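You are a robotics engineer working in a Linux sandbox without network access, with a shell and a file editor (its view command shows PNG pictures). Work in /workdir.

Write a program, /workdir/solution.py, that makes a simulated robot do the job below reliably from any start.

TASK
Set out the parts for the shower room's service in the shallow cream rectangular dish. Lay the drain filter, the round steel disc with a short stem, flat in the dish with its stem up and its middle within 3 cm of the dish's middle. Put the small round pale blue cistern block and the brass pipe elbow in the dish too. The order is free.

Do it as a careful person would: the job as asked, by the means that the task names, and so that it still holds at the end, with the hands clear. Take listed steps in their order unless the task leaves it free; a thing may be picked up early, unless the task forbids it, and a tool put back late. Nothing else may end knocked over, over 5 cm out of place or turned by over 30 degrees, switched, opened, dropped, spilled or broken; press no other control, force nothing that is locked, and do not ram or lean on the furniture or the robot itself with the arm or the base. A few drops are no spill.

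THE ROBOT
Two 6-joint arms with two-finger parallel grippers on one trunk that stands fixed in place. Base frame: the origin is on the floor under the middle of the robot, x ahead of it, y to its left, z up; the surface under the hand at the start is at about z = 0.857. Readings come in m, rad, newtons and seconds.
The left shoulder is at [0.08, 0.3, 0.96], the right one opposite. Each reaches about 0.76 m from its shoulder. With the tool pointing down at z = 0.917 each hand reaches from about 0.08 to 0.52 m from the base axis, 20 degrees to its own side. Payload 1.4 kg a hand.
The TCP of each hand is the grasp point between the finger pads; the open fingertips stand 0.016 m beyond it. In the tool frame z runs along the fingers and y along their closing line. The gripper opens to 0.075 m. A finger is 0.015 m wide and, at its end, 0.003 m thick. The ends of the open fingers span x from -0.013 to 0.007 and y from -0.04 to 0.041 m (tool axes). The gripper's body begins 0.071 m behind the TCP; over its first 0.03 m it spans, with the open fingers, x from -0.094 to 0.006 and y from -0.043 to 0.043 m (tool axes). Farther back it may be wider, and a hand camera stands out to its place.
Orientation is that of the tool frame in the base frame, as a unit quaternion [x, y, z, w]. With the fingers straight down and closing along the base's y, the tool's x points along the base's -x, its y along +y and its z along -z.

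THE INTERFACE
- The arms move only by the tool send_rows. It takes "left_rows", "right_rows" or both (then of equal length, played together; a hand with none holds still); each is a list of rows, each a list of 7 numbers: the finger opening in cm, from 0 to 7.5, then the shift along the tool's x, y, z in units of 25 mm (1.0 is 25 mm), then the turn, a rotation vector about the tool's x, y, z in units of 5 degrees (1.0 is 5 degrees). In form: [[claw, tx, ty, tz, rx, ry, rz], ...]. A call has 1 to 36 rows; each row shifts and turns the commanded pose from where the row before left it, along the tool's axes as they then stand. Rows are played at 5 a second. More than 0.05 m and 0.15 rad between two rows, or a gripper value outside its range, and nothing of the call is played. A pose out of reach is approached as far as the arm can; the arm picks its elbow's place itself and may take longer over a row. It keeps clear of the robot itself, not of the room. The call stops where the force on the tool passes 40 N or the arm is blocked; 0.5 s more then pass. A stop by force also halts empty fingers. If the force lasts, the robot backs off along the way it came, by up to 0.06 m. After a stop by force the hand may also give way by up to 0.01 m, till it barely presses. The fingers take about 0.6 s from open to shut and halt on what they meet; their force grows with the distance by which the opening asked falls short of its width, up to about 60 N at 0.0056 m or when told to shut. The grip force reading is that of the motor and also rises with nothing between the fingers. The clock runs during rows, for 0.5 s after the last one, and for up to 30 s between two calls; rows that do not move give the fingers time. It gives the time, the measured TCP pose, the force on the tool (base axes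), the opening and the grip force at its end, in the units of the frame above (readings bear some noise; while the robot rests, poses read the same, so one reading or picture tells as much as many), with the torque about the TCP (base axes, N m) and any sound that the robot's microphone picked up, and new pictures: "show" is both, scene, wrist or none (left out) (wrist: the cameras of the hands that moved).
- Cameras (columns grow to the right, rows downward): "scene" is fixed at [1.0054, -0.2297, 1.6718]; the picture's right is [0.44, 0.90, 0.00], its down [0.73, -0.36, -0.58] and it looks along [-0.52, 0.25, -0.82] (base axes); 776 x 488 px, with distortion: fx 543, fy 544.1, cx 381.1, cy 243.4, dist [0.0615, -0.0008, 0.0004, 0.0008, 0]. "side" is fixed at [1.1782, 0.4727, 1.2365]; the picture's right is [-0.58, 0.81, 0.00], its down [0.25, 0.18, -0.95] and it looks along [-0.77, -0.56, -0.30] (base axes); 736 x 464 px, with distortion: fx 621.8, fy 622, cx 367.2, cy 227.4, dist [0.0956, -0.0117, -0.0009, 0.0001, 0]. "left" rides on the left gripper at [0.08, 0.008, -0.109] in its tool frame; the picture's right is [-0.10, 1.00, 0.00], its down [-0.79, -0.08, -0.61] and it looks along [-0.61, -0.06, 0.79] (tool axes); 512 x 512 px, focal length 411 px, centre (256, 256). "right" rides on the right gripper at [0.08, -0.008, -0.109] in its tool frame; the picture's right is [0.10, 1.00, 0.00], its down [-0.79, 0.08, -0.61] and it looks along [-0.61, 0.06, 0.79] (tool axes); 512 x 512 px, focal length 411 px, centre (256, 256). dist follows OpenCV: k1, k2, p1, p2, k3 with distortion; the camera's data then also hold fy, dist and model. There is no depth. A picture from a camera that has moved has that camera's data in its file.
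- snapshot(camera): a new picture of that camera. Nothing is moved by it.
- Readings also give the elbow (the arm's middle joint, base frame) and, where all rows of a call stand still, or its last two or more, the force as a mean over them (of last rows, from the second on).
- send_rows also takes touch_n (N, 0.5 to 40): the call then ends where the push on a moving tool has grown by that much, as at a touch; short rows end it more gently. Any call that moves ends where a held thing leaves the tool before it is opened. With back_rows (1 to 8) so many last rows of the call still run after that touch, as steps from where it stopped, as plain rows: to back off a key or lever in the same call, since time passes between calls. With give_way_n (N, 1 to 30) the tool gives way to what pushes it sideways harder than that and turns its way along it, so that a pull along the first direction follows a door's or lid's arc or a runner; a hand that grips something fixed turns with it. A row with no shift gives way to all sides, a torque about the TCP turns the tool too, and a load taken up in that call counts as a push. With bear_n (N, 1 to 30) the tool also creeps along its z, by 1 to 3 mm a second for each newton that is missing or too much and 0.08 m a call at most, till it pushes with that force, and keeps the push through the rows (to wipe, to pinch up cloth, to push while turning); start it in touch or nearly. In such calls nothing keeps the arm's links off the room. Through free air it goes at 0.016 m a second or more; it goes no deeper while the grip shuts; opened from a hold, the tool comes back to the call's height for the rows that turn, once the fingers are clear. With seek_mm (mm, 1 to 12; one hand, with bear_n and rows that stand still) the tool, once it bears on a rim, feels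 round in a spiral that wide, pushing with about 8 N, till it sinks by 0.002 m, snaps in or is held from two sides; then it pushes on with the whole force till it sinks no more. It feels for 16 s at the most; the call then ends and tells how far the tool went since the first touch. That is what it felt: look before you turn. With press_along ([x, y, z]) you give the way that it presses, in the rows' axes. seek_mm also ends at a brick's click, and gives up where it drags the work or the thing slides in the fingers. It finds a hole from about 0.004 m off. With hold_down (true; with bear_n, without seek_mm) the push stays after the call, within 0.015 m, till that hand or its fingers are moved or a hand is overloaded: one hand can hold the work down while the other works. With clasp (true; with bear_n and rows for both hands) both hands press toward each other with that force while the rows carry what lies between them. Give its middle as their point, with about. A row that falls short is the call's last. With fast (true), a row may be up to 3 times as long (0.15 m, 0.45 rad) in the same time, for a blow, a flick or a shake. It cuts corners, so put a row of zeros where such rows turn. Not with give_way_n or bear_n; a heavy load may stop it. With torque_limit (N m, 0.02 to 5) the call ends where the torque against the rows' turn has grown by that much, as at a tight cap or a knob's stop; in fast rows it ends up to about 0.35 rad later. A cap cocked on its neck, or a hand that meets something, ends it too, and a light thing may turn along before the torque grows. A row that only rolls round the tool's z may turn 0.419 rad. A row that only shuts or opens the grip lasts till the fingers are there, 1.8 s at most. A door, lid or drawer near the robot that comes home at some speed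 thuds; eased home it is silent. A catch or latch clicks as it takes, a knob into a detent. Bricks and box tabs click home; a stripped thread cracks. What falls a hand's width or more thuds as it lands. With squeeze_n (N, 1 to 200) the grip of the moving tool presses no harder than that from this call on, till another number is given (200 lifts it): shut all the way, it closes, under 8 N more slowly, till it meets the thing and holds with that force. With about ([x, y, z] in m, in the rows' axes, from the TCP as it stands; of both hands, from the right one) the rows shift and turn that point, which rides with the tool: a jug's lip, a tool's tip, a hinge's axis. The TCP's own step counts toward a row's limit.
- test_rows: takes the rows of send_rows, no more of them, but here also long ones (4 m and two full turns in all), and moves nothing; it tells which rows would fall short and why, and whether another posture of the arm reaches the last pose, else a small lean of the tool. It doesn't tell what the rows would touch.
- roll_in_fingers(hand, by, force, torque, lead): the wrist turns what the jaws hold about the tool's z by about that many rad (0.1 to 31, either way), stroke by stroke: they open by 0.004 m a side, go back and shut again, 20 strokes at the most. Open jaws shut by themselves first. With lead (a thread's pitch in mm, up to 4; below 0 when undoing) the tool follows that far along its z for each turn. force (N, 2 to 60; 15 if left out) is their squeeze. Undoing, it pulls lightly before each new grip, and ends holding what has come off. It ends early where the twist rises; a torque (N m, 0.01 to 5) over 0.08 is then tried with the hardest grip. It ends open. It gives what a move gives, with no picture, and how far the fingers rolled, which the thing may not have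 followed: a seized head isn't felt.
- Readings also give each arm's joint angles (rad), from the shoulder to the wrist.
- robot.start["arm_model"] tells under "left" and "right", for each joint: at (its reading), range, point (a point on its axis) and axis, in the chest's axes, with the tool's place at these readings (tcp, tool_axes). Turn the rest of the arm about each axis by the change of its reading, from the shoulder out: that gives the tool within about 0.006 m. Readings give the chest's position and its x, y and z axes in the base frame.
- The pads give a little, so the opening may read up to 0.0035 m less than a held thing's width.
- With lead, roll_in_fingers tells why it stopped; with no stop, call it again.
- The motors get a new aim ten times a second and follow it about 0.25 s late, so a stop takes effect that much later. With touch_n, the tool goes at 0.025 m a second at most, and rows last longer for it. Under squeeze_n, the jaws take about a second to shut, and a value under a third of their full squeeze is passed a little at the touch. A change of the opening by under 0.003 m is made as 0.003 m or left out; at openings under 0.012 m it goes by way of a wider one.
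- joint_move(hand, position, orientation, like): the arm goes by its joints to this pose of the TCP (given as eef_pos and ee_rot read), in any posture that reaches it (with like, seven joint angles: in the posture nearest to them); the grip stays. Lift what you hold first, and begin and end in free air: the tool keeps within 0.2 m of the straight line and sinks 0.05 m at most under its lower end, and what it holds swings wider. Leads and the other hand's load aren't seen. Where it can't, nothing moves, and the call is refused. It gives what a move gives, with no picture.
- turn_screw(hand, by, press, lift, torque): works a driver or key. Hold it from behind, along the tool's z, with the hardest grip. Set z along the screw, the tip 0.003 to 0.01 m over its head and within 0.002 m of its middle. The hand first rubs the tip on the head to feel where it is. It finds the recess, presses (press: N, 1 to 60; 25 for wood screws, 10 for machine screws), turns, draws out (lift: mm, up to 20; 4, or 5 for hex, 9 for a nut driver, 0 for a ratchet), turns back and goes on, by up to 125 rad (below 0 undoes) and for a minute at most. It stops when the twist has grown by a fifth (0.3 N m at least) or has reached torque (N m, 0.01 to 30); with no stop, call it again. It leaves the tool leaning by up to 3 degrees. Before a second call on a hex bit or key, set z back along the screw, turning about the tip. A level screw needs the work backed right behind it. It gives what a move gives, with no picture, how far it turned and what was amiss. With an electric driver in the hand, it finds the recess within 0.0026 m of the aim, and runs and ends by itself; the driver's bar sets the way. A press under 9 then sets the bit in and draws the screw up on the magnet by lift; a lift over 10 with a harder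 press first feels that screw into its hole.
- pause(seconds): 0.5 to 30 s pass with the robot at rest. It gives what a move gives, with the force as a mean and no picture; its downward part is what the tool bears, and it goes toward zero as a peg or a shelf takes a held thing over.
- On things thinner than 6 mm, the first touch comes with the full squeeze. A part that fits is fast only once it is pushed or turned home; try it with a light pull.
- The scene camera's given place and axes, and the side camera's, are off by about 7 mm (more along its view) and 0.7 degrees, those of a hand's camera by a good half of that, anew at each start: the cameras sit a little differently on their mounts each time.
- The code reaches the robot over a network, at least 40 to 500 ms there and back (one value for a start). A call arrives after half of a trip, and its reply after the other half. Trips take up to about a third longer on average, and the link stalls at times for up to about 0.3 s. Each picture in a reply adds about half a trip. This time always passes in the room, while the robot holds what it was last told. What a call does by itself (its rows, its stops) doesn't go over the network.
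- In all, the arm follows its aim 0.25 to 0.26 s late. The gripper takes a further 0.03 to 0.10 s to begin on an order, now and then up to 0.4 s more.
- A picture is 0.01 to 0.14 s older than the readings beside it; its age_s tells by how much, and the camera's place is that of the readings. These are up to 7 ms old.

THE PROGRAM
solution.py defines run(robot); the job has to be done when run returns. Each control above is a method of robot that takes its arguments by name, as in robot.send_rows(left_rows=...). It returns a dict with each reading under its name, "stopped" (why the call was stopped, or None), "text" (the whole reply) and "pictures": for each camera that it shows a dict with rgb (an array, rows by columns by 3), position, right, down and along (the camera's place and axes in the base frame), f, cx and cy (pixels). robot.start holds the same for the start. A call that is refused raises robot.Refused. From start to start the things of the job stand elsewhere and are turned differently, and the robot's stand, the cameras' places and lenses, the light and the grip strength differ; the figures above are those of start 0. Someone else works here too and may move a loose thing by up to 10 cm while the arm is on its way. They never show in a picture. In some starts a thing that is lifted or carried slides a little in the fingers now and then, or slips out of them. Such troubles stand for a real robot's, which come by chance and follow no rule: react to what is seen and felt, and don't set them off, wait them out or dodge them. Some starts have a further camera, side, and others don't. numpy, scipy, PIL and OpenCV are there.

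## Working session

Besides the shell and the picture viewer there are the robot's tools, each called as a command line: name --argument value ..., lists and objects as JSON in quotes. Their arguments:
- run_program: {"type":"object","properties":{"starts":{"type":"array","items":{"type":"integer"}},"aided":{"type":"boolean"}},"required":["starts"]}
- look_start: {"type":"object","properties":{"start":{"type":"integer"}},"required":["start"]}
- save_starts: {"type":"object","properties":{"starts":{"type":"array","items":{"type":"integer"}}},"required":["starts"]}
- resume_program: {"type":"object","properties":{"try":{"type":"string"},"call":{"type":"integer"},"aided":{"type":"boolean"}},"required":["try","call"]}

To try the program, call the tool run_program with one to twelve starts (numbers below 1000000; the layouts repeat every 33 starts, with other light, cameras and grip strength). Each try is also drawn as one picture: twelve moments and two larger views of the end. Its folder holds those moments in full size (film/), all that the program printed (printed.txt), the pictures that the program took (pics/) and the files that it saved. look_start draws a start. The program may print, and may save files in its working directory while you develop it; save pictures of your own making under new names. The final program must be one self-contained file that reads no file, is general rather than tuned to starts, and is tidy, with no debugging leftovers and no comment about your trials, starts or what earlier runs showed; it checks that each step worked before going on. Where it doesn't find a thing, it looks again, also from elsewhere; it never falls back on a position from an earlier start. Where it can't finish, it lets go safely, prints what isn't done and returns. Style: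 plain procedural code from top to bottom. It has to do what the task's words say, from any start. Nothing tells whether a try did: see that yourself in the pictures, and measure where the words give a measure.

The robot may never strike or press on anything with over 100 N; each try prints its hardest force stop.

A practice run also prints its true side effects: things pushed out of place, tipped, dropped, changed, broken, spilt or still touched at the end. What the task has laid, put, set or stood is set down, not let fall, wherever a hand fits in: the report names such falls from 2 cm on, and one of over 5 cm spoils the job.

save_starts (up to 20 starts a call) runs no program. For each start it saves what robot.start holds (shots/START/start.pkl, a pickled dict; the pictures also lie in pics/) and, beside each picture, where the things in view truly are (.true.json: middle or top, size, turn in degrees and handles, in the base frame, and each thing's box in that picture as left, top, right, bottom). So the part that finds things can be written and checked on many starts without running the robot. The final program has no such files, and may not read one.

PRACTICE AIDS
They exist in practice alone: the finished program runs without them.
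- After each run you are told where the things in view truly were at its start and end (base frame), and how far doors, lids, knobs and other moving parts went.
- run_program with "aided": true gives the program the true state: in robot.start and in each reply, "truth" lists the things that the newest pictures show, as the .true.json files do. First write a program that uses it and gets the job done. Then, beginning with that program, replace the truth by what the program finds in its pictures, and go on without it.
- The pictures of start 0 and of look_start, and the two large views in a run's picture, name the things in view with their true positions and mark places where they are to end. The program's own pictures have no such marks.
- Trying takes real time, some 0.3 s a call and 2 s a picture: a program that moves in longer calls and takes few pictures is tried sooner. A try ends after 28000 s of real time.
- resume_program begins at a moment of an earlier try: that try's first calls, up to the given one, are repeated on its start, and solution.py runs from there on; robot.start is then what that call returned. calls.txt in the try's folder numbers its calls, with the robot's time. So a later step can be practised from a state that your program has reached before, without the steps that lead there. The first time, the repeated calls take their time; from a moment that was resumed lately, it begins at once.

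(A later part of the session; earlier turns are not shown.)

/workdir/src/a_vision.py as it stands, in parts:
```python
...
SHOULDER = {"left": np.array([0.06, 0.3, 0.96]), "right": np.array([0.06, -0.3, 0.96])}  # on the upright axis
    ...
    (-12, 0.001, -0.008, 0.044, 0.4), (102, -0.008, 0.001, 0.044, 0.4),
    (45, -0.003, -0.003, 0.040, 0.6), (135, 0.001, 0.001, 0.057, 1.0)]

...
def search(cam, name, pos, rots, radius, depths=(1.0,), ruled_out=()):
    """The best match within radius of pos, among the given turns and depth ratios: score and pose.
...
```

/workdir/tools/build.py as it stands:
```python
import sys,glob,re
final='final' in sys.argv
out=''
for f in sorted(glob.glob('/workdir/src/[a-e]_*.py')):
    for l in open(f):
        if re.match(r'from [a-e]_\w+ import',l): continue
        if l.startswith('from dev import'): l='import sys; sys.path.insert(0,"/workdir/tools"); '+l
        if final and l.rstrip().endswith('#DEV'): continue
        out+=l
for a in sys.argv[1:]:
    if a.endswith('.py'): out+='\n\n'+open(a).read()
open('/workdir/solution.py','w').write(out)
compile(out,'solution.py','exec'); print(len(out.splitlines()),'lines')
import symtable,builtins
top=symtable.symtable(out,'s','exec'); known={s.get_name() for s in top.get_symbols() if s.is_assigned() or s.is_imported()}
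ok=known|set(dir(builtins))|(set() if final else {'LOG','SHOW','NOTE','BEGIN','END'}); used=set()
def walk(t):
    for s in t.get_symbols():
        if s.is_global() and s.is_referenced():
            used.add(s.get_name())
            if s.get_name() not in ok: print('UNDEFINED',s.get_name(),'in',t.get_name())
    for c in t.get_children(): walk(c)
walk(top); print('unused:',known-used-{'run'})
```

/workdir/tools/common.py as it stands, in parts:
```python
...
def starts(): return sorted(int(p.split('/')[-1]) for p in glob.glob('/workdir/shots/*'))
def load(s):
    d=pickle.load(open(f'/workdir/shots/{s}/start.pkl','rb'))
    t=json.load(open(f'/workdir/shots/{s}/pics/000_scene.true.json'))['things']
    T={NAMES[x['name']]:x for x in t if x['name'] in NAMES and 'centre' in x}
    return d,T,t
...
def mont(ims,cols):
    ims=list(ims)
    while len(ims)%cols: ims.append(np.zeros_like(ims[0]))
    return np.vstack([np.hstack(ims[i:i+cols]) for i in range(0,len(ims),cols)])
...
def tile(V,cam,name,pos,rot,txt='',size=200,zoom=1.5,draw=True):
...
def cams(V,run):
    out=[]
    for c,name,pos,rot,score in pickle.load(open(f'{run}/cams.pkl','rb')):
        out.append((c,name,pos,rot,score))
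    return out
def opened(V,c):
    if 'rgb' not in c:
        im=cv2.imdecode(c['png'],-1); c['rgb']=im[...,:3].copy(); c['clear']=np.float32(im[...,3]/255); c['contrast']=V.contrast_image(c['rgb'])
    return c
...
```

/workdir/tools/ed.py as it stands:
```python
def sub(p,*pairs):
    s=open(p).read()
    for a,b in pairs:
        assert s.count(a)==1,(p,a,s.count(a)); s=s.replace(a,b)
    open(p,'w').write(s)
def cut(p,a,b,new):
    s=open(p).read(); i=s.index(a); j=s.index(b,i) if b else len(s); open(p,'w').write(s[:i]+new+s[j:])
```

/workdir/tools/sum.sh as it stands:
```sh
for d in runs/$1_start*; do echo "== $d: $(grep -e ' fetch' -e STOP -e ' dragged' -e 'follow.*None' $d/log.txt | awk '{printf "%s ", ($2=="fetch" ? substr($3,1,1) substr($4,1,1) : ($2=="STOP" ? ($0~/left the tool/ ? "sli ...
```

```bash
cd /workdir && bash tools/sum.sh 017; cat > tools/dishmove.py <<'E'
import sys; sys.path[:0]=['/workdir/tools']
from common import *
for run in sys.argv[1:]:
    print(run); last={}
    for k,(c,*_) in enumerate(cams(None,run)):
        for n,x in c['truth'].items():
            v=np.r_[x['centre'],x['yaw']*.002*(n=='dish'),x['tilt']*.001]
            if n in last and np.abs(v-last[n]).max()>.003: print('  ',k,'t',round(c['t']),n,x['centre'],'yaw',x['yaw'],'tilt',x['tilt'],'moved',round(np.linalg.norm((v-last[n])[:2])*1000))
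            last[n]=v
E
python3 tools/dishmove.py runs/017_start1[345]; grep -e fetch -e closed -e STOP -e follow -e lies runs/017_start15/log.txt | cut -c1-100 | awk '{printf "%s; ", $0}'
```

```text
== runs/017_start13: fl fl er el slip er slip br 
45 TRUTH-dropped filter -0.012 [0.569, 0.019, 0.88] tilt 16 182 TRUTH-dropped elbow -0.005 [0.59, -0.086, 0.874] tilt 35 375 TRUTH-dropped block -0.004 [0.662, -0.095, 0.873] tilt 90 393 TRUTH OK filter -1,-0 h4 tilt0 | elbow -29,44 h-5 tilt90 | block -92,41 h-2 tilt90 393 END {'elbow', 'filter', 'block'} 
== runs/017_start14: fl fr er er br br 
50 TRUTH-dropped filter -0.013 [0.662, 0.018, 0.895] tilt 16 178 TRUTH-dropped elbow 0.004 [0.65, -0.131, 0.887] tilt 90 318 TRUTH-dropped block 0.007 [0.68, -0.1, 0.898] tilt 0 401 TRUTH OK filter -1,3 h4 tilt0 | elbow -69,-26 h-2 tilt90 | block -71,39 h4 tilt0 401 END {'block', 'elbow', 'filter'} 
== runs/017_start15: fl follow fl slip fl slip er slip er el br br el er fl 
62 TRUTH-dropped filter 0.003 [0.613, 0.118, 0.875] tilt 0 186 TRUTH-dropped elbow -0.009 [0.545, -0.032, 0.885] tilt 90 284 TRUTH-dropped block 0.006 [0.594, -0.146, 0.872] tilt 180 482 TRUTH OK filter -12,1 h4 tilt0 | elbow 64,-12 h-8 tilt90 | block -63,23 h4 tilt180 482 END {'block', 'elbow', 'filter'} 
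runs/017_start13
   6 t 47 filter [0.569, 0.015, 0.879] yaw -13.0 tilt 15 moved 274
   66 t 128 filter [0.573, -0.03, 0.871] yaw 2.0 tilt 0 moved 45
   75 t 184 elbow [0.59, -0.086, 0.874] yaw 109.0 tilt 35 moved 231
   90 t 249 elbow [0.597, -0.085, 0.874] yaw 123.0 tilt 34 moved 7
   105 t 320 filter [0.588, -0.027, 0.871] yaw -8.0 tilt 0 moved 15
   105 t 320 dish [0.587, -0.027, 0.862] yaw 162.0 tilt 0 moved 17
   105 t 320 elbow [0.601, -0.078, 0.876] yaw 62.0 tilt 90 moved 8
   117 t 378 block [0.662, -0.095, 0.873] yaw 164.0 tilt 90 moved 105
runs/017_start14
   6 t 53 filter [0.662, 0.014, 0.894] yaw 8.0 tilt 15 moved 230
   44 t 119 filter [0.656, -0.026, 0.885] yaw 4.0 tilt 0 moved 38
   53 t 180 elbow [0.65, -0.131, 0.887] yaw 163.0 tilt 90 moved 174
   72 t 267 dish [0.659, -0.025, 0.876] yaw -1.0 tilt 0 moved 5
   72 t 267 elbow [0.59, -0.05, 0.891] yaw -164.0 tilt 90 moved 101
   81 t 320 block [0.68, -0.1, 0.898] yaw 133.0 tilt 0 moved 134
   108 t 392 block [0.589, 0.015, 0.882] yaw 176.0 tilt 0 moved 147
runs/017_start15
   4 t 22 filter [0.668, 0.22, 0.875] yaw 42.0 tilt 0 moved 32
   5 t 24 filter [0.693, 0.246, 0.875] yaw 42.0 tilt 0 moved 36
   12 t 66 filter [0.613, 0.118, 0.875] yaw 16.0 tilt 0 moved 151
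   12 t 66 dish [0.567, 0.006, 0.87] yaw 171.0 tilt 0 moved 25
   34 t 107 filter [0.61, 0.12, 0.875] yaw 19.0 tilt 0 moved 4
   40 t 146 elbow [0.556, -0.103, 0.871] yaw -19.0 tilt 0 moved 3
   46 t 188 elbow [0.545, -0.032, 0.885] yaw -147.0 tilt 90 moved 72
   56 t 240 elbow [0.541, -0.027, 0.887] yaw -147.0 tilt 90 moved 6
   64 t 286 block [0.594, -0.146, 0.872] yaw -86.0 tilt 180 moved 178
   88 t 354 block [0.626, -0.027, 0.876] yaw -75.0 tilt 180 moved 123
   98 t 411 elbow [0.506, 0.028, 0.887] yaw -118.0 tilt 90 moved 65
   112 t 474 filter [0.579, 0.003, 0.879] yaw 7.0 tilt 0 moved 121
6 fetch filter left; 24  follow filter [ 24.6  -0.5 -27.2] None; 29 fetch filter left; 46  follow filter [-2.   2.   2.2] ; 53  closed 0.0108 28.2; 59 STOP stopped in row 12 (left hand): the held thing left the tool; the commanded pose is now the m; 78 fetch filter left; 93  follow filter [-1.5  2.2  5.2] ; 101  closed 0.0106 28.2; 103 STOP stopped in row 5 (left hand): the held thing left the tool; the commanded pose is now the m; 107 fetch elbow right; 130  follow elbow [ 2.9 -2.6 -7.2] ; 139 STOP stopped in row 1 (right hand): the held thing left the tool; the commanded pose is now the ; 139  closed 0.0218 26.8; 146 fetch elbow right; 168  follow elbow [ 1.4 -1.4 -4. ] ; 176  closed 0.0434 27.3; 188  lies elbow [17.8 40.5 23.2] tilt 90.0; 196 fetch elbow left; 202  lies elbow [ 7.9 47.6 14.8] tilt 0.0; 222  follow elbow [2.1 6.8 5.1] ; 240  lies elbow [10.5 42.1 14.8] tilt 0.0; 248 fetch block right; 254  lies elbow [15.5 30.5 23.2] tilt 90.2; 264  follow block [-1.   2.2  0.5] ; 274  closed 0.0328 27.4; 303  lies elbow [ 6.3 36.8 14.8] tilt 0.0; 313 fetch block right; 320  lies elbow [15.2 31.7 23.2] tilt 90.1; 330  follow block [-1.5  1.7  3.2] ; 337  closed 0.0328 26.3; 354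  lies elbow [15.4 30.6 23.2] tilt 90.1; 354  lies block [-60.9  23.5  16.5] tilt 0.1; 362 fetch elbow left; 368  lies elbow [11.3 42.3 14.8] tilt 0.1; 368  lies block [-60.9  23.   16.5] tilt 0.1; 387  follow elbow [4.9 6.2 0.9] ; 395  closed 0.0578 26.0; 411  lies elbow [55.5 -9.8 14.8] tilt 0.1; 411  lies block [-60.9  22.9  16.5] tilt 0.0; 420 fetch elbow right; 425  lies elbow [ 58.9 -11.9  23.2] tilt 90.0; 425  lies block [-60.9  23.4  16.5] tilt 0.1; 434 fetch filter left; 439  lies elbow [55.  -9.8 14.8] tilt 0.0; 439  lies block [-61.   23.   16.5] tilt 0.0; 449  follow filter [-1.1  1.6  3.6] ; 456  closed 0.0106 29.4; 474  lies filter [-10.4   1.3   5. ] tilt 0.8; 474  lies elbow [ 55.5 -10.1  14.8] tilt 0.1; 474  lies block [-60.9  23.   16.5] tilt 0.1; 
```

```bash
cd /workdir && export OMP_NUM_THREADS=1 OPENBLAS_NUM_THREADS=1 && cat > /tmp/t9.py <<'E'
import sys; sys.path[:0]=['/workdir/tools','/workdir/src']
from common import *
import e_job as V
ims=[]
for run in ('runs/017_start15','runs/017_start13'):
  for k,(c,name,pos,rot,score) in enumerate(cams(V,run)):
    if name=='elbow' and c['size'][0]==512 and score>.3:
        t=tile(V,opened(V,c),name,pos,rot,f"{run[-2:]} {k} t{c['t']:.0f} {score:.2f}\ntilt {np.degrees(np.arccos(rot[2,2])):.0f}/{c['truth']['elbow']['tilt']}",size=150,zoom=1.5); ims.append(t)
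cv2.imwrite('view/a.png',mont(ims[:60],12))
E
python3 /tmp/t9.py
```

```text
(no output)
```

View /workdir/view/a.png

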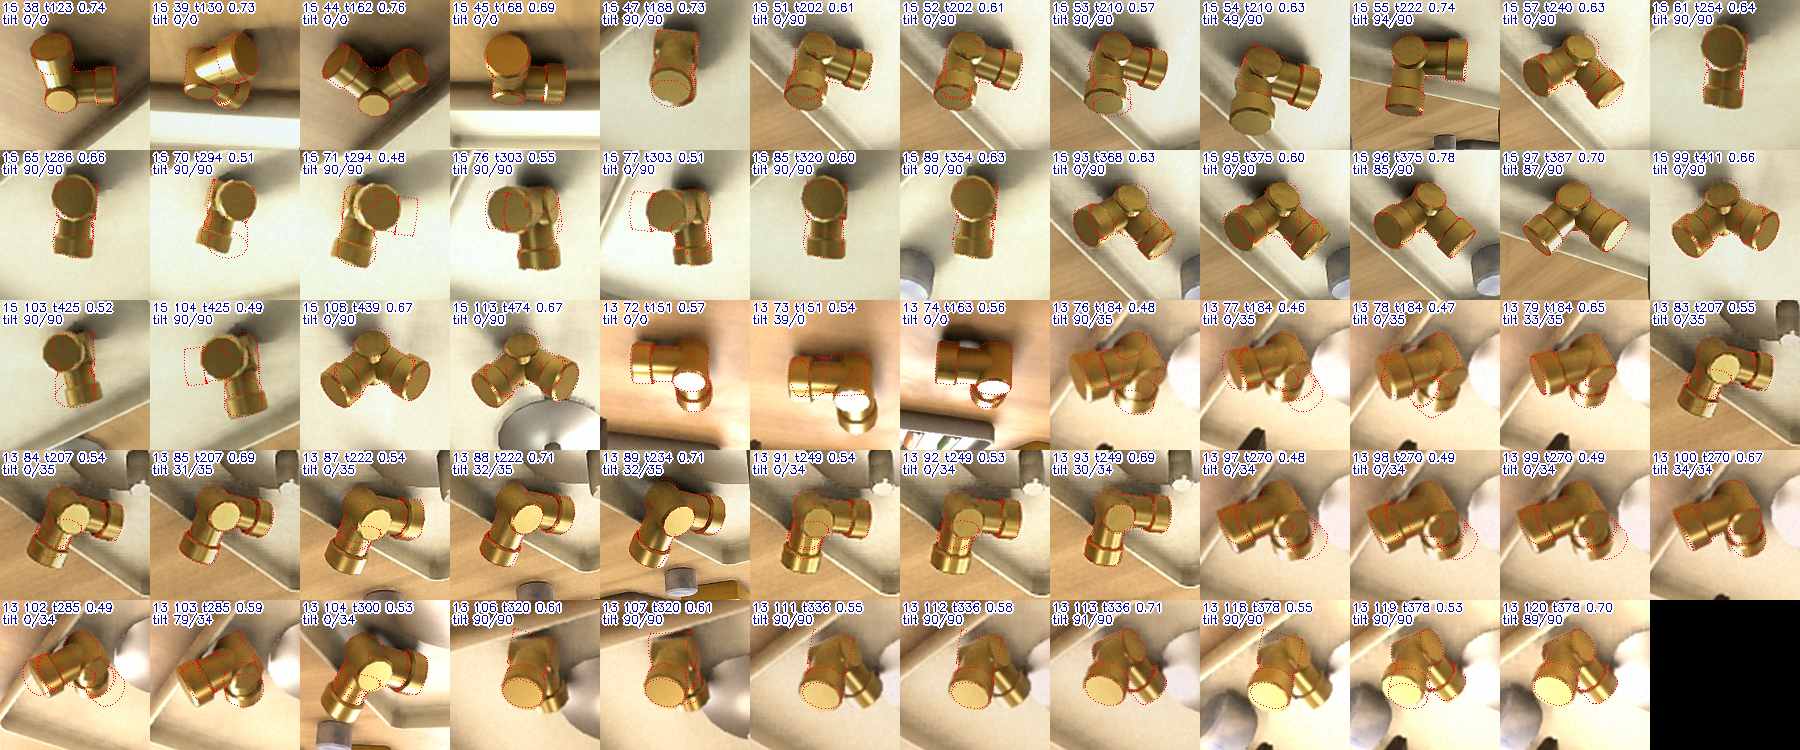

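```bash
cd /workdir && awk '$1>=123 && $1<=140' runs/017_start15/log.txt | cut -c1-140; python3 - <<'E'
import glob,re
for f in sorted(glob.glob('runs/0*_start*/log.txt')):
    g=None; L=open(f).read().split('\n'); o=[]
    for i,l in enumerate(L):
        if ' grasp ' in l: g=l
        if ' closed ' in l and g and 'elbow' in g:
            m=re.search(r'cost (\S+) az (\S+) tilt (\S+).*grip (\d+)',g)
            if m: o.append(f"[g{m[4]} c{m[1]} az{m[2]} w{l.split()[2]}{' SLIP' if any('left the tool' in x for x in L[i-1:i+6]) else ''}]")
    if o: print(f[5:-8],*o,end='; ')
E
```

```text
123   see 38 elbow [ 0.557 -0.104  0.878] 0.74
123  grasp right elbow cost 1.4 az 58.0 tilt 40.0 hi 0.0 sh 0.0 open 0.074 grip 6 spare 0.044
130    move right [ 0.557 -0.129  0.929] [ 1.2 -0.4 -0.1] [0. 0. 0.]
130   see 39 elbow [ 0.56  -0.107  0.871] 0.73
130  follow elbow [ 2.9 -2.6 -7.2] 
132    move right [ 0.563 -0.112  0.909] [ 0.1 -0.8 -1.5] [-0.4  0.1  0. ]
134    move right [ 0.563 -0.112  0.891] [ 2.7 -0.3  5.9] [-0.4  0.4  0.6]
135    move right [ 0.563 -0.112  0.891] [-0.3 -0.4 -3.4] [-1.4  0.5 -1.5]
136    move right [ 0.563 -0.112  0.881] [ 0.5 -0.8  0.3] [-1.3  0.6 -0.3]
139 STOP stopped in row 1 (right hand): the held thing left the tool; the commanded pose is now the measured one clock: 139.2 left_eef_pos: 
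139  closed 0.0218 26.8
006_start3 [g1 c0.4 az-43.0 w0.043]; 007_start0 [g0 c0.0 az11.0 w0.0437]; 007_start1 [g7 c1.5 az-0.0 w0.0581]; 007_start2 [g1 c0.3 az36.0 w0.0435]; 007_start4 [g0 c0.1 az-24.0 w0.0436]; 007_start7 [g0 c0.4 az42.0 w0.044]; 008_start11 [g0 c0.0 az-4.0 w0.0436]; 008_start2 [g1 c0.3 az35.0 w0.0435]; 008_start7 [g0 c0.4 az40.0 w0.0437]; 011_start18 [g1 c0.2 az-26.0 w0.0433]; 011_start5 [g0 c0.0 az-11.0 w0.0435]; 011_start8 [g1 c0.0 az-14.0 w0.0434]; 011_start9 [g0 c0.3 az-27.0 w0.0396]; 014_start10 [g1 c0.0 az-10.0 w0.0433]; 014_start18 [g1 c0.2 az-25.0 w0.0433 SLIP] [g1 c0.2 az-31.0 w0.0435 SLIP] [g1 c0.2 az-30.0 w0.0435 SLIP]; 014_start19 [g1 c0.1 az15.0 w0.0434]; 014_start44 [g3 c0.4 az19.0 w0.0398]; 014_start66 [g0 c0.0 az9.0 w0.0436]; 014_start67 [g7 c4.7 az-1.0 w0.0579]; 014_start68 [g1 c0.3 az36.0 w0.0435]; 014_start69 [g1 c0.4 az-38.0 w0.0432]; 015_start12 [g0 c0.0 az-1.0 w0.0436]; 015_start13 [g0 c0.0 az8.0 w0.0435 SLIP] [g0 c0.1 az22.0 w0.044]; 015_start3 [g1 c0.4 az-39.0 w0.0432] [g4 c1.2 az-9.0 w0.0247] [g0 c3.5 az-36.0 w0.0432]; 017_start13 [g0 c0.0 az8.0 w0.0435] [g7 c3.6 az4.0 w0.0543 SLIP] [g1 c1.7 az-53.0 w0.0494 SLIP]; 017_start14 [g1 c0.3 az-38.0 w0.0435] [g5 c3.8 az-35.0 w0.0213]; 017_start15 [g6 c1.4 az58.0 w0.0218 SLIP] [g0 c1.0 az47.0 w0.0434] [g4 c2.5 az-25.0 w0.0578]; 
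```

```bash
cd /workdir && python3 - <<'E'
import sys; sys.path.insert(0,'/workdir/tools')
from ed import *
sub('/workdir/src/a_vision.py',('''    (45, -0.003, -0.003, 0.040, 0.6), (135,''','''    (135,'''))
E
cat > tools/exp_relay.py <<'E'
_plan_release = plan_release


def plan_release(job, hand, name, grasp_rot, held, width, spots, spot_cost):
    dish = job["things"]["dish"]
    taker = min(SHOULDER, key=lambda hand: np.linalg.norm(dish[0] - SHOULDER[hand]))
    if hand != taker:
        limit = np.linalg.norm((dish[0] - SHOULDER[hand])[:2]) - 0.1
        spot_cost = spot_cost + 2000 * np.maximum(np.linalg.norm((spots - SHOULDER[hand])[:, :2], axis=1) - limit, 0)
    return _plan_release(job, hand, name, grasp_rot, held, width, spots, spot_cost)
E
python3 tools/build.py tools/exp_relay.py; python3 - <<'E'
import sys; sys.path[:0]=['/workdir/tools','/workdir/src']
from common import *
import e_job as V
for s in starts()[:20]:
    d,T,t=load(s); D=np.array(T['dish']['centre'])
    r=lambda n,h: np.linalg.norm((np.array(T[n]['centre'])-V.SHOULDER[h])[:2])
    print(s,' '.join(f"{n[0]} {r(n,'left'):.2f}/{r(n,'right'):.2f}" for n in ('dish',)+V.PARTS if n in T),D[:2])
E
```

```text
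1337 lines
unused: set()
0 d 0.63/0.65 f 0.60/0.82 e 0.71/0.44 b 0.84/0.68 [0.623 0.015]
1 d 0.59/0.63 f 0.56/0.82 e 0.86/0.67 b 0.78/0.70 [0.588 0.046]
2 d 0.67/0.67 f 0.64/0.87 e 0.75/0.54 b 0.85/0.70 [ 0.66  -0.001]
3 d 0.57/0.61 f 0.57/0.78 e 0.76/0.51 b 0.84/0.67 [0.567 0.033]
4 d 0.88/0.51 f 0.76/0.54 e 0.93/0.38 b 1.01/0.52 [ 0.559 -0.419]
5 d 0.63/0.61 f 0.65/0.88 e 0.81/0.49 b 0.84/0.64 [ 0.605 -0.024]
6 d 0.60/0.64 f 0.52/0.79 e 0.71/0.54 b 0.81/0.71 [0.6  0.05]
7 d 0.66/0.67 f 0.46/0.76 e 0.74/0.57 b 0.86/0.71 [0.653 0.014]
8 d 0.67/0.67 f 0.53/0.75 e 0.71/0.50 b 0.85/0.71 [ 0.661 -0.003]
9 d 0.56/0.75 f 0.62/1.02 e 0.72/0.65 b 0.74/0.76 [0.612 0.21 ]
10 d 0.83/0.49 f 0.77/0.65 e 0.85/0.35 b 1.00/0.51 [ 0.539 -0.378]
11 d 0.35/0.85 f 0.38/0.98 e 0.56/0.86 b 0.55/0.93 [0.352 0.495]
12 d 0.57/0.68 f 0.52/0.77 e 0.73/0.51 b 0.83/0.68 [0.602 0.111]
13 d 0.61/0.58 f 0.54/0.80 e 0.85/0.58 b 0.82/0.67 [ 0.57  -0.027]
14 d 0.68/0.65 f 0.61/0.82 e 0.83/0.58 b 0.84/0.66 [ 0.656 -0.029]
15 d 0.58/0.61 f 0.59/0.77 e 0.64/0.53 b 0.87/0.65 [0.575 0.03 ]
16 d 0.60/0.68 f 0.49/0.78 e 0.69/0.61 b 0.78/0.67 [0.623 0.082]
17 d 0.58/0.66 f 0.56/0.81 e 0.80/0.56 b 0.80/0.68 [0.6   0.087]
18 d 0.59/0.65 f 0.59/0.83 e 0.70/0.58 b 0.80/0.78 [0.603 0.062]
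19 d 0.45/0.94 f 0.33/0.91 e 0.40/0.74 b 0.57/0.93 [0.411 0.576]
```

run_program --starts '[16,17]' --aided true

```text
start 16: the program ran to its end; ended at 1289 s after 599 calls; force stops 0; side effects: none; picture: runs/018_start16/film.png
truly, at the start (base frame, m): drain hair trap middle [0.545, 0.311, 0.874], turned -179.0 degrees; cream welcome tray top [0.623, 0.082, 0.863], turned 84.0 degrees; cistern block middle [0.711, -0.123, 0.871], turned -77.0 degrees; cream welcome tray middle [0.623, 0.082, 0.869], turned 84.0 degrees; brass elbow middle [0.629, -0.093, 0.87], turned -146.0 degrees; sewing things drawer middle [0.648, -0.463, 0.683], slid to 0.0 (shut 0.0, open 0.304); rechargeable cell middle [0.789, -0.256, 0.87], turned -93.0 degrees; torch switch middle [0.57, -0.654, 0.904], slid to -0.0 (shut 0.0, open 0.003); wind-up torch middle [0.601, -0.642, 0.882], turned -69.0 degrees; rechargeable cell middle [0.789, -0.219, 0.87], turned -91.0 degrees; rechargeable cell middle [0.789, -0.187, 0.87], turned -91.0 degrees; spare cells drawer middle [0.634, 0.701, 0.683], slid to 0.0 (shut 0.0, open 0.304); torch crank middle [0.659, -0.62, 0.915], turned to -0.0 degrees (shut -1000000.0, open 1000000.0); flat key middle [0.815, -0.336, 0.863], turned 111.0 degrees; alarm test key middle [0.58, 0.885, 0.896], slid to -0.0 (shut 0.0, open 0.003); cell tray middle [0.828, -0.219, 0.868], turned -89.0 degrees
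truly, at the end (base frame, m): drain hair trap middle [0.629, 0.086, 0.878], turned 158.0 degrees; cream welcome tray top [0.623, 0.082, 0.863], turned 84.0 degrees; cistern block middle [0.702, -0.081, 0.871], turned -78.0 degrees; cream welcome tray middle [0.623, 0.082, 0.869], turned 84.0 degrees; brass elbow middle [0.637, -0.146, 0.87], turned -170.0 degrees; torch switch middle [0.57, -0.654, 0.904], slid to -0.0 (shut 0.0, open 0.003)
truly, parts that move: sewing things drawer slides from 0 (shut) to 304 (open) mm: 0 at the start, 0 to 0 on the way, 0 at the end; torch switch slides from 0 (shut) to 3 (open) mm: -0 at the start, -0 to -0 on the way, -0 at the end; spare cells drawer slides from 0 (shut) to 304 (open) mm: 0 at the start, 0 to 0 on the way, 0 at the end; torch crank turns from -1e+06 (shut) to 1e+06 (open) degrees: -0 at the start, -0 to -0 on the way, -0 at the end; alarm test key slides from 0 (shut) to 3 (open) mm: -0 at the start, -0 to -0 on the way, -0 at the end; spare soaps drawer slides from 0 (shut) to 304 (open) mm: 0 at the start, 0 to 0 on the way, 0 at the end; door keys drawer slides from 0 (shut) to 304 (open) mm: 0 at the start, 0 to 0 on the way, 0 at the end; cell test key slides from 0 (shut) to 3 (open) mm: -0 at the start, -0 to -0 on the way, -0 at the end
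Not done: the elbow wasn't seen lying in the dish as asked.
Not done: the block wasn't seen lying in the dish as asked.

start 17: the program ran to its end; ended at 874 s after 389 calls; force stops 0; side effects: none; picture: runs/018_start17/film.png
truly, at the start (base frame, m): drain hair trap middle [0.615, 0.292, 0.876], turned 108.0 degrees; cream welcome tray top [0.6, 0.087, 0.865], turned -150.0 degrees; cistern block middle [0.721, -0.154, 0.873], turned -57.0 degrees; cream welcome tray middle [0.6, 0.087, 0.871], turned -150.0 degrees; brass elbow middle [0.617, -0.275, 0.872], turned 58.0 degrees; sewing things drawer middle [0.602, -0.497, 0.685], slid to 0.0 (shut 0.0, open 0.304); rechargeable cell middle [0.768, -0.31, 0.872], turned -100.0 degrees; rechargeable cell middle [0.773, -0.273, 0.872], turned -98.0 degrees; rechargeable cell middle [0.776, -0.242, 0.872], turned -98.0 degrees; torch switch middle [0.5, -0.677, 0.905], slid to -0.0 (shut 0.0, open 0.003); wind-up torch middle [0.533, -0.669, 0.883], turned -76.0 degrees; spare soaps drawer middle [0.668, 0.081, 0.685], slid to 0.0 (shut 0.0, open 0.304); flat key middle [0.784, -0.393, 0.864], turned 104.0 degrees; torch crank middle [0.593, -0.655, 0.917], turned to -0.0 degrees (shut -1000000.0, open 1000000.0); cell tray middle [0.811, -0.277, 0.87], turned -96.0 degrees; bamboo toothbrush middle [0.8, -0.467, 0.869], turned 80.0 degrees
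truly, at the end (base frame, m): drain hair trap middle [0.599, 0.075, 0.88], turned 87.0 degrees; cream welcome tray top [0.6, 0.087, 0.865], turned -150.0 degrees; cistern block middle [0.661, 0.09, 0.877], turned -37.0 degrees; cream welcome tray middle [0.6, 0.087, 0.871], turned -150.0 degrees; brass elbow middle [0.629, -0.227, 0.872], turned 92.0 degrees; torch switch middle [0.5, -0.677, 0.905], slid to -0.0 (shut 0.0, open 0.003)
truly, parts that move: sewing things drawer slides from 0 (shut) to 304 (open) mm: 0 at the start, 0 to 0 on the way, 0 at the end; torch switch slides from 0 (shut) to 3 (open) mm: -0 at the start, -0 to -0 on the way, -0 at the end; spare soaps drawer slides from 0 (shut) to 304 (open) mm: 0 at the start, 0 to 0 on the way, 0 at the end; torch crank turns from -1e+06 (shut) to 1e+06 (open) degrees: -0 at the start, -0 to -0 on the way, -0 at the end; door keys drawer slides from 0 (shut) to 304 (open) mm: 0 at the start, 0 to 0 on the way, 0 at the end; cell test key slides from 0 (shut) to 3 (open) mm: -0 at the start, -0 to -0 on the way, -0 at the end
Not done: the elbow wasn't seen lying in the dish as asked.
```

```bash
cd /workdir && bash tools/sum.sh 018; grep -e grasp -e release -e fetch -e 'see.*elbow' runs/018_start16/log.txt | awk '$1>60 && $1<200' | cut -c1-135; echo; grep -e grasp -e release -e fetch -e 'see.*elbow' runs/018_start17/log.txt | awk '$1>60 && $1<170' | cut -c1-135
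```

```text
== runs/018_start16: fl el er er br br br er er er slip slip br br br er er slip er br br br er er slip er br br br 
1289 TRUTH FAIL filter 5,-6 h4 tilt0 | elbow -225,-38 h-1 tilt0 | block -154,-96 h0 tilt0 1289 END {'filter'} 
== runs/018_start17: fl er er er br bl er er er er er er er er er 
873 TRUTH FAIL filter 7,10 h4 tilt0 | elbow 132,286 h-2 tilt0 | block -54,28 h4 tilt0 873 END {'filter', 'block'} 
62   see 8 elbow [ 0.623 -0.08   0.868] 0.58
62  grasp left elbow cost 8.0 az -6.0 tilt 54.0 hi 0.002 sh 0.006 open 0.058 grip 2 spare 0.011
62  release left elbow cost 0.4 spot [-0.072  0.009  0.004] swing 0.0 nod -3.0 spare 0.072
62  grasp right elbow cost 0.0 az 14.0 tilt 40.0 hi 0.0 sh 0.0 open 0.074 grip 1 spare 0.041
62  release right elbow cost 49.3 spot [-0.084  0.036  0.004] swing 0.0 nod -6.0 spare 0.018
62 fetch elbow left
81   see 12 elbow [ 0.624 -0.088  0.869] 0.7
81  grasp left elbow cost 7.1 az -3.0 tilt 54.0 hi 0.002 sh 0.006 open 0.075 grip 2 spare 0.006
85   see 13 elbow [ 0.621 -0.084  0.872] 0.7
105   see 14 elbow [ 0.639 -0.077  0.868] 0.6
105  grasp left elbow cost 18.2 az 6.0 tilt 56.0 hi 0.002 sh 0.006 open 0.058 grip 2 spare 0.005
105  release left elbow cost 0.4 spot [-0.066  0.027  0.004] swing 0.0 nod -3.0 spare 0.098
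105  grasp right elbow cost 0.2 az 27.0 tilt 44.0 hi 0.0 sh 0.0 open 0.074 grip 1 spare 0.029
105  release right elbow cost 48.6 spot [-0.084  0.036  0.004] swing 0.0 nod -9.0 spare 0.021
105 fetch elbow right
123   see 18 elbow [ 0.644 -0.08   0.864] 0.59
123   see 19 elbow [ 0.643 -0.08   0.864] 0.61
123  grasp right elbow cost 0.2 az 25.0 tilt 44.0 hi 0.0 sh 0.0 open 0.074 grip 1 spare 0.025
135   see 20 elbow [ 0.639 -0.08   0.865] 0.65
148  release right elbow cost 49.4 spot [-0.078  0.036  0.004] swing -45.0 nod 3.0 spare 0.024
148  release right elbow cost 55.9 spot [-0.224 -0.054 -0.   ] swing 0.0 nod 0.0 spare 0.054
168   see 21 elbow [ 0.647 -0.135  0.868] 0.61
168  grasp left elbow cost 168.9 az -22.0 tilt 58.0 hi 0.002 sh 0.006 open 0.058 grip 2 spare -0.039
168  release left elbow cost 0.5 spot [-0.072 -0.027  0.004] swing 0.0 nod -6.0 spare 0.041
168  grasp right elbow cost 0.0 az 1.0 tilt 40.0 hi 0.0 sh 0.0 open 0.074 grip 1 spare 0.036
168  release right elbow cost 49.4 spot [-0.084  0.036  0.004] swing 0.0 nod -6.0 spare 0.018
168 fetch elbow right
185   see 25 elbow [ 0.651 -0.135  0.864] 0.5
185   see 26 elbow [ 0.64  -0.139  0.861] 0.53
185  grasp right elbow cost 0.0 az 3.0 tilt 40.0 hi 0.0 sh 0.0 open 0.074 grip 1 spare 0.033
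196   see 27 elbow [ 0.649 -0.134  0.866] 0.58

78   see 12 elbow [ 0.62  -0.287  0.871] 0.62
78  grasp right elbow cost 0.3 az -33.0 tilt 40.0 hi 0.0 sh 0.0 open 0.074 grip 0 spare 0.066
83   see 13 elbow [ 0.616 -0.286  0.873] 0.62
94  release right elbow cost 38.4 spot [-0.084 -0.027  0.004] swing -10.0 nod -3.0 spare 0.053
94  release right elbow cost 13.3 spot [-0.136 -0.254  0.   ] swing 0.0 nod 0.0 spare 0.086
114   see 14 elbow [ 0.616 -0.211  0.876] 0.54
114  grasp left elbow cost 122.6 az 4.0 tilt 58.0 hi 0.002 sh 0.006 open 0.075 grip 6 spare -0.032
114  release left elbow cost 0.6 spot [ 0.066 -0.027  0.004] swing -10.0 nod -6.0 spare 0.054
114  grasp right elbow cost 0.0 az -2.0 tilt 40.0 hi 0.0 sh 0.0 open 0.074 grip 0 spare 0.082
114  release right elbow cost 37.8 spot [-0.084 -0.027  0.004] swing -10.0 nod -3.0 spare 0.054
114 fetch elbow right
132   see 18 elbow [ 0.619 -0.214  0.874] 0.49
132   see 19 elbow [ 0.614 -0.216  0.866] 0.65
132  grasp right elbow cost 0.1 az -4.0 tilt 40.0 hi 0.0 sh 0.0 open 0.075 grip 0 spare 0.085
144   see 20 elbow [ 0.623 -0.215  0.866] 0.61
156  release right elbow cost 38.4 spot [-0.084 -0.027  0.004] swing -10.0 nod 3.0 spare 0.077
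156  release right elbow cost 33.0 spot [-0.14  -0.286  0.   ] swing 0.0 nod 6.0 spare 0.102
```

```bash
cd /workdir && awk '$1>=81 && $1<=101' runs/018_start16/log.txt | cut -c1-140; python3 tools/dishmove.py runs/018_start16 | head -8; grep -c closed runs/018_start1[67]/log.txt; grep -h -e closed runs/018_start1[67]/log.txt | awk '{printf "%s ",$3}'; grep STOP runs/018_start1[67]/log.txt | cut -c1-110
```

```text
81   see 12 elbow [ 0.624 -0.088  0.869] 0.7
81  grasp left elbow cost 7.1 az -3.0 tilt 54.0 hi 0.002 sh 0.006 open 0.075 grip 2 spare 0.006
85    move left [ 0.605 -0.073  0.921] [-0.6  0.3  2.3] [0. 0. 0.]
85   see 13 elbow [ 0.621 -0.084  0.872] 0.7
85  follow elbow [-2.8  3.4  2.7] 
87    move left [ 0.618 -0.081  0.911] [-0.6 -0.1  1. ] [ 0.2 -0.1 -0.8]
88    move left [ 0.618 -0.081  0.893] [ -1.6  -0.2 -11.7] [ 0.4 -0.  -1.2]
90    move left [ 0.618 -0.081  0.893] [ 0.1 -0.9  5.5] [1.  0.  2.9]
91    move left [ 0.618 -0.081  0.893] [ 0.1 -1.1  0.8] [0.9 0.4 1. ]
92    move left [ 0.618 -0.081  0.883] [-1.7 -0.2 -4.1] [0.9 0.8 0.7]
93    move left [ 0.618 -0.081  0.883] [-0.8 -0.  -0.9] [1.5 0.8 2.1]
98  closed 0.0 2.1
runs/018_start16
   6 t 55 filter [0.629, 0.086, 0.878] yaw 158.0 tilt 0 moved 240
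   14 t 105 elbow [0.645, -0.092, 0.87] yaw -135.0 tilt 0 moved 16
   21 t 168 elbow [0.655, -0.147, 0.87] yaw -162.0 tilt 0 moved 56
   28 t 225 elbow [0.667, -0.217, 0.87] yaw -169.0 tilt 0 moved 71
   34 t 273 block [0.696, -0.084, 0.871] yaw -75.0 tilt 0 moved 42
   46 t 363 block [0.693, -0.079, 0.871] yaw -75.0 tilt 0 moved 6
   53 t 425 elbow [0.671, -0.235, 0.87] yaw 177.0 tilt 0 moved 18
runs/018_start16/log.txt:25
runs/018_start17/log.txt:15
0.0106 0.0 0.0436 0.0432 0.033 0.033 0.033 0.0442 0.0432 0.0432 0.033 0.033 0.033 0.0432 0.0432 0.0432 0.0327 0.0327 0.0327 0.0436 0.0436 0.0446 0.033 0.0327 0.033 0.0108 0.0435 0.0437 0.0435 0.0329 0.0331 0.0432 0.0435 0.0435 0.0432 0.0435 0.0437 0.0435 0.0444 0.0435 runs/018_start16/log.txt:521 STOP stopped in row 5 (right hand): the held thing left the tool; the commanded p
runs/018_start16/log.txt:522 STOP stopped in row 1 (right hand): the held thing left the tool; the commanded p
runs/018_start16/log.txt:780 STOP stopped in row 1 (right hand): the held thing left the tool; the commanded p
runs/018_start16/log.txt:1071 STOP stopped in row 5 (right hand): the held thing left the tool; the commanded 
```

```bash
cd /workdir && python3 tools/build.py final && grep -n -i -e dev -e 'open(' solution.py
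```

```text
1300 lines
unused: set()
```

run_program --starts '[20,21,22]'

```text
start 20: the program ran to its end; ended at 223 s after 97 calls; force stops 0; side effects: none; picture: runs/019_start20/film.png
truly, at the start (base frame, m): drain hair trap middle [0.539, 0.282, 0.876], turned 90.0 degrees; cream welcome tray top [0.596, 0.091, 0.865], turned -99.0 degrees; cistern block middle [0.732, -0.125, 0.873], turned 68.0 degrees; cream welcome tray middle [0.596, 0.091, 0.871], turned -99.0 degrees; brass elbow middle [0.617, -0.186, 0.872], turned -29.0 degrees; sewing things drawer middle [0.654, -0.5, 0.685], slid to 0.0 (shut 0.0, open 0.304); rechargeable cell middle [0.797, -0.295, 0.871], turned -94.0 degrees; rechargeable cell middle [0.797, -0.258, 0.871], turned -92.0 degrees; spare cells drawer middle [0.651, 0.664, 0.685], slid to 0.0 (shut 0.0, open 0.304); rechargeable cell middle [0.797, -0.226, 0.871], turned -91.0 degrees; wind-up torch middle [0.605, -0.679, 0.883], turned -70.0 degrees; smoke alarm middle [0.614, 0.862, 0.878], turned -100.0 degrees; flat key middle [0.822, -0.375, 0.864], turned 110.0 degrees; cell tray middle [0.836, -0.258, 0.87], turned -90.0 degrees; torch crank middle [0.663, -0.658, 0.917], turned to -0.0 degrees (shut -1000000.0, open 1000000.0)
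truly, at the end (base frame, m): drain hair trap middle [0.6, 0.093, 0.88], turned 71.0 degrees; cream welcome tray top [0.596, 0.091, 0.865], turned -99.0 degrees; cistern block middle [0.624, 0.017, 0.877], turned 75.0 degrees; cream welcome tray middle [0.596, 0.091, 0.871], turned -99.0 degrees; brass elbow middle [0.558, 0.019, 0.876], turned 40.0 degrees
truly, parts that move: sewing things drawer slides from 0 (shut) to 304 (open) mm: 0 at the start, 0 to 0 on the way, 0 at the end; spare cells drawer slides from 0 (shut) to 304 (open) mm: 0 at the start, 0 to 0 on the way, 0 at the end; torch crank turns from -1e+06 (shut) to 1e+06 (open) degrees: -0 at the start, -0 to -0 on the way, -0 at the end; spare soaps drawer slides from 0 (shut) to 304 (open) mm: 0 at the start, 0 to 0 on the way, 0 at the end; cell test key slides from 0 (shut) to 3 (open) mm: -0 at the start, -0 to -0 on the way, -0 at the end; door keys drawer slides from 0 (shut) to 304 (open) mm: 0 at the start, 0 to 0 on the way, 0 at the end

start 21: the program ran to its end; ended at 192 s after 93 calls; force stops 0; side effects: none; picture: runs/019_start21/film.png
truly, at the start (base frame, m): drain hair trap middle [0.674, 0.329, 0.868], turned 1.0 degrees; cream welcome tray top [0.597, 0.001, 0.857], turned 12.0 degrees; cistern block middle [0.75, -0.257, 0.865], turned -64.0 degrees; cream welcome tray middle [0.597, 0.001, 0.863], turned 12.0 degrees; brass elbow middle [0.523, -0.221, 0.864], turned 77.0 degrees; plain soap round middle [0.802, 0.291, 0.862], turned 91.0 degrees; sewing things drawer middle [0.687, -0.524, 0.677], slid to 0.0 (shut 0.0, open 0.304); spare soaps drawer middle [0.674, 0.058, 0.677], slid to 0.0 (shut 0.0, open 0.304); plain soap round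 middle [0.819, 0.231, 0.862], turned 91.0 degrees; rechargeable cell middle [0.826, -0.279, 0.863], turned -91.0 degrees; plain soap round middle [0.805, 0.171, 0.862], turned 91.0 degrees; rechargeable cell middle [0.826, -0.316, 0.863], turned -93.0 degrees; rechargeable cell middle [0.825, -0.247, 0.863], turned -90.0 degrees
truly, at the end (base frame, m): drain hair trap middle [0.6, 0.01, 0.872], turned -31.0 degrees; cream welcome tray top [0.598, 0.001, 0.857], turned 11.0 degrees; cistern block middle [0.663, 0.007, 0.869], turned -21.0 degrees; cream welcome tray middle [0.598, 0.001, 0.863], turned 11.0 degrees; brass elbow middle [0.535, -0.028, 0.868], turned 102.0 degrees
truly, parts that move: sewing things drawer slides from 0 (shut) to 304 (open) mm: 0 at the start, 0 to 0 on the way, 0 at the end; spare soaps drawer slides from 0 (shut) to 304 (open) mm: 0 at the start, 0 to 0 on the way, 0 at the end; cell test key slides from 0 (shut) to 3 (open) mm: -0 at the start, -0 to -0 on the way, -0 at the end; door keys drawer slides from 0 (shut) to 304 (open) mm: 0 at the start, 0 to 0 on the way, 0 at the end

start 22: the program ran to its end; ended at 201 s after 96 calls; force stops 0; side effects: none; picture: runs/019_start22/film.png
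truly, at the start (base frame, m): drain hair trap middle [0.56, 0.208, 0.867], turned 168.0 degrees; cream welcome tray top [0.649, -0.026, 0.857], turned -91.0 degrees; cistern block middle [0.72, -0.253, 0.864], turned 24.0 degrees; cream welcome tray middle [0.649, -0.026, 0.862], turned -91.0 degrees; brass elbow middle [0.537, -0.251, 0.863], turned -59.0 degrees; plain soap round middle [0.78, 0.219, 0.861], turned 91.0 degrees; rechargeable cell middle [0.803, -0.319, 0.863], turned -90.0 degrees; rechargeable cell middle [0.804, -0.351, 0.863], turned -91.0 degrees; spare cells drawer middle [0.639, 0.568, 0.677], slid to 0.0 (shut 0.0, open 0.304); rechargeable cell middle [0.805, -0.388, 0.863], turned -93.0 degrees; plain soap round middle [0.796, 0.159, 0.861], turned 91.0 degrees; travel bottle middle [0.828, 0.33, 0.901], turned 91.0 degrees; travel bottle cap middle [0.828, 0.33, 0.945], turned 91.0 degrees; plain soap round middle [0.783, 0.099, 0.861], turned 91.0 degrees; spare soaps drawer middle [0.652, -0.014, 0.677], slid to 0.0 (shut 0.0, open 0.304); travel bottle middle [0.826, 0.4, 0.901], turned 91.0 degrees
truly, at the end (base frame, m): drain hair trap middle [0.647, -0.028, 0.871], turned 152.0 degrees; cream welcome tray top [0.649, -0.026, 0.857], turned -91.0 degrees; cistern block middle [0.684, -0.095, 0.868], turned 29.0 degrees; cream welcome tray middle [0.649, -0.026, 0.862], turned -91.0 degrees; brass elbow middle [0.619, -0.101, 0.867], turned -54.0 degrees
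truly, parts that move: spare cells drawer slides from 0 (shut) to 304 (open) mm: 0 at the start, 0 to 0 on the way, 0 at the end; spare soaps drawer slides from 0 (shut) to 304 (open) mm: 0 at the start, 0 to 0 on the way, 0 at the end; sewing things drawer slides from 0 (shut) to 304 (open) mm: 0 at the start, 0 to 0 on the way, 0 at the end; cell test key slides from 0 (shut) to 3 (open) mm: -0 at the start, -0 to -0 on the way, -0 at the end; door keys drawer slides from 0 (shut) to 304 (open) mm: 0 at the start, 0 to 0 on the way, 0 at the end
```

View /workdir/runs/019_start21/film.png

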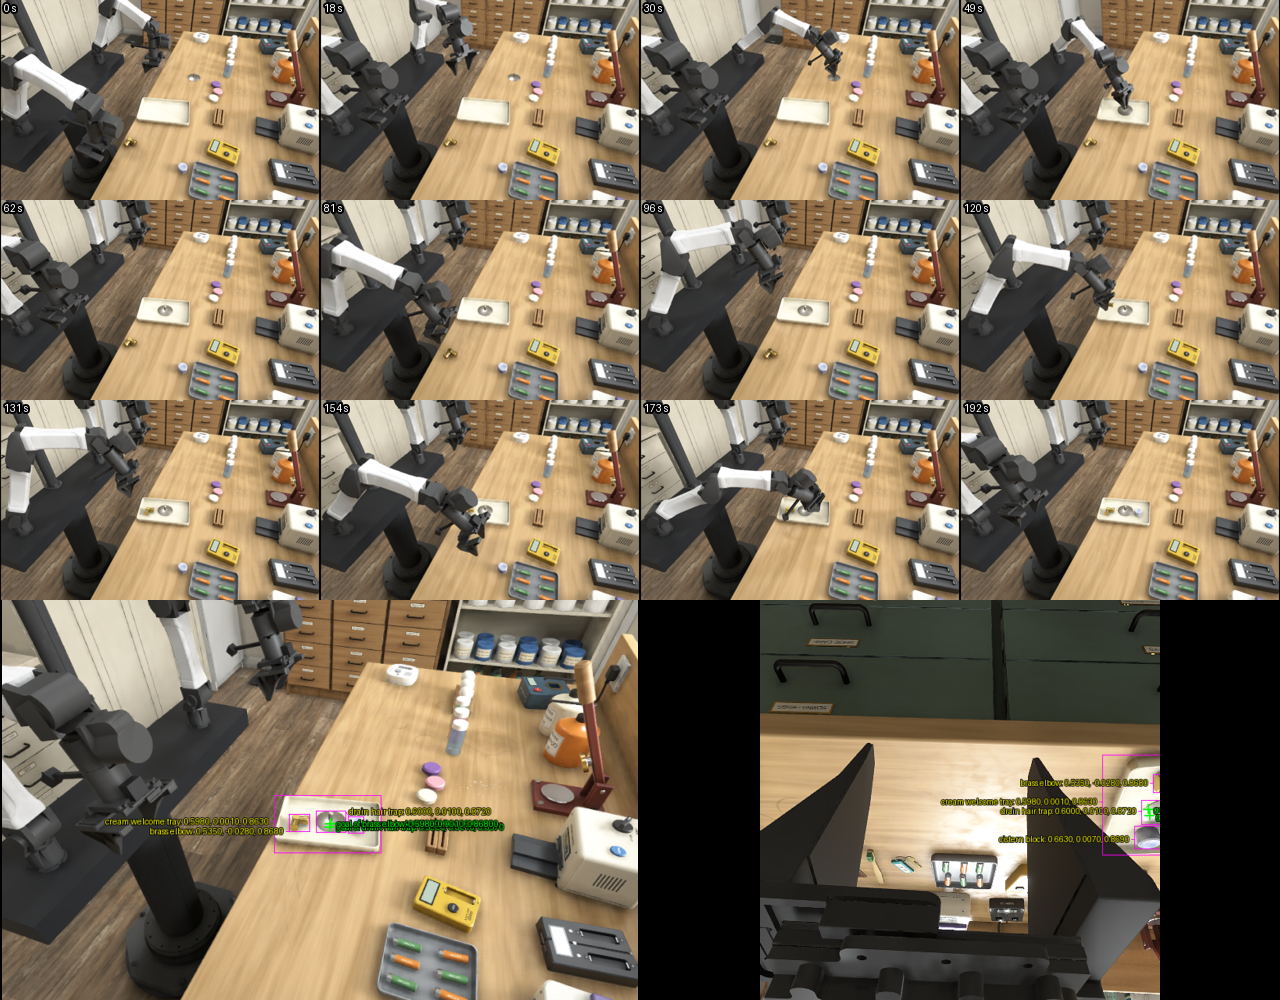

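```bash
cd /workdir && cp solution.py tools/fallback_019.txt && sed -i 's/ - 0.1$/ - 0.04/; s/if hand != taker:/if hand != taker and name == "filter":/' tools/exp_relay.py && python3 tools/build.py tools/exp_relay.py
```

```text
1337 lines
unused: set()
```

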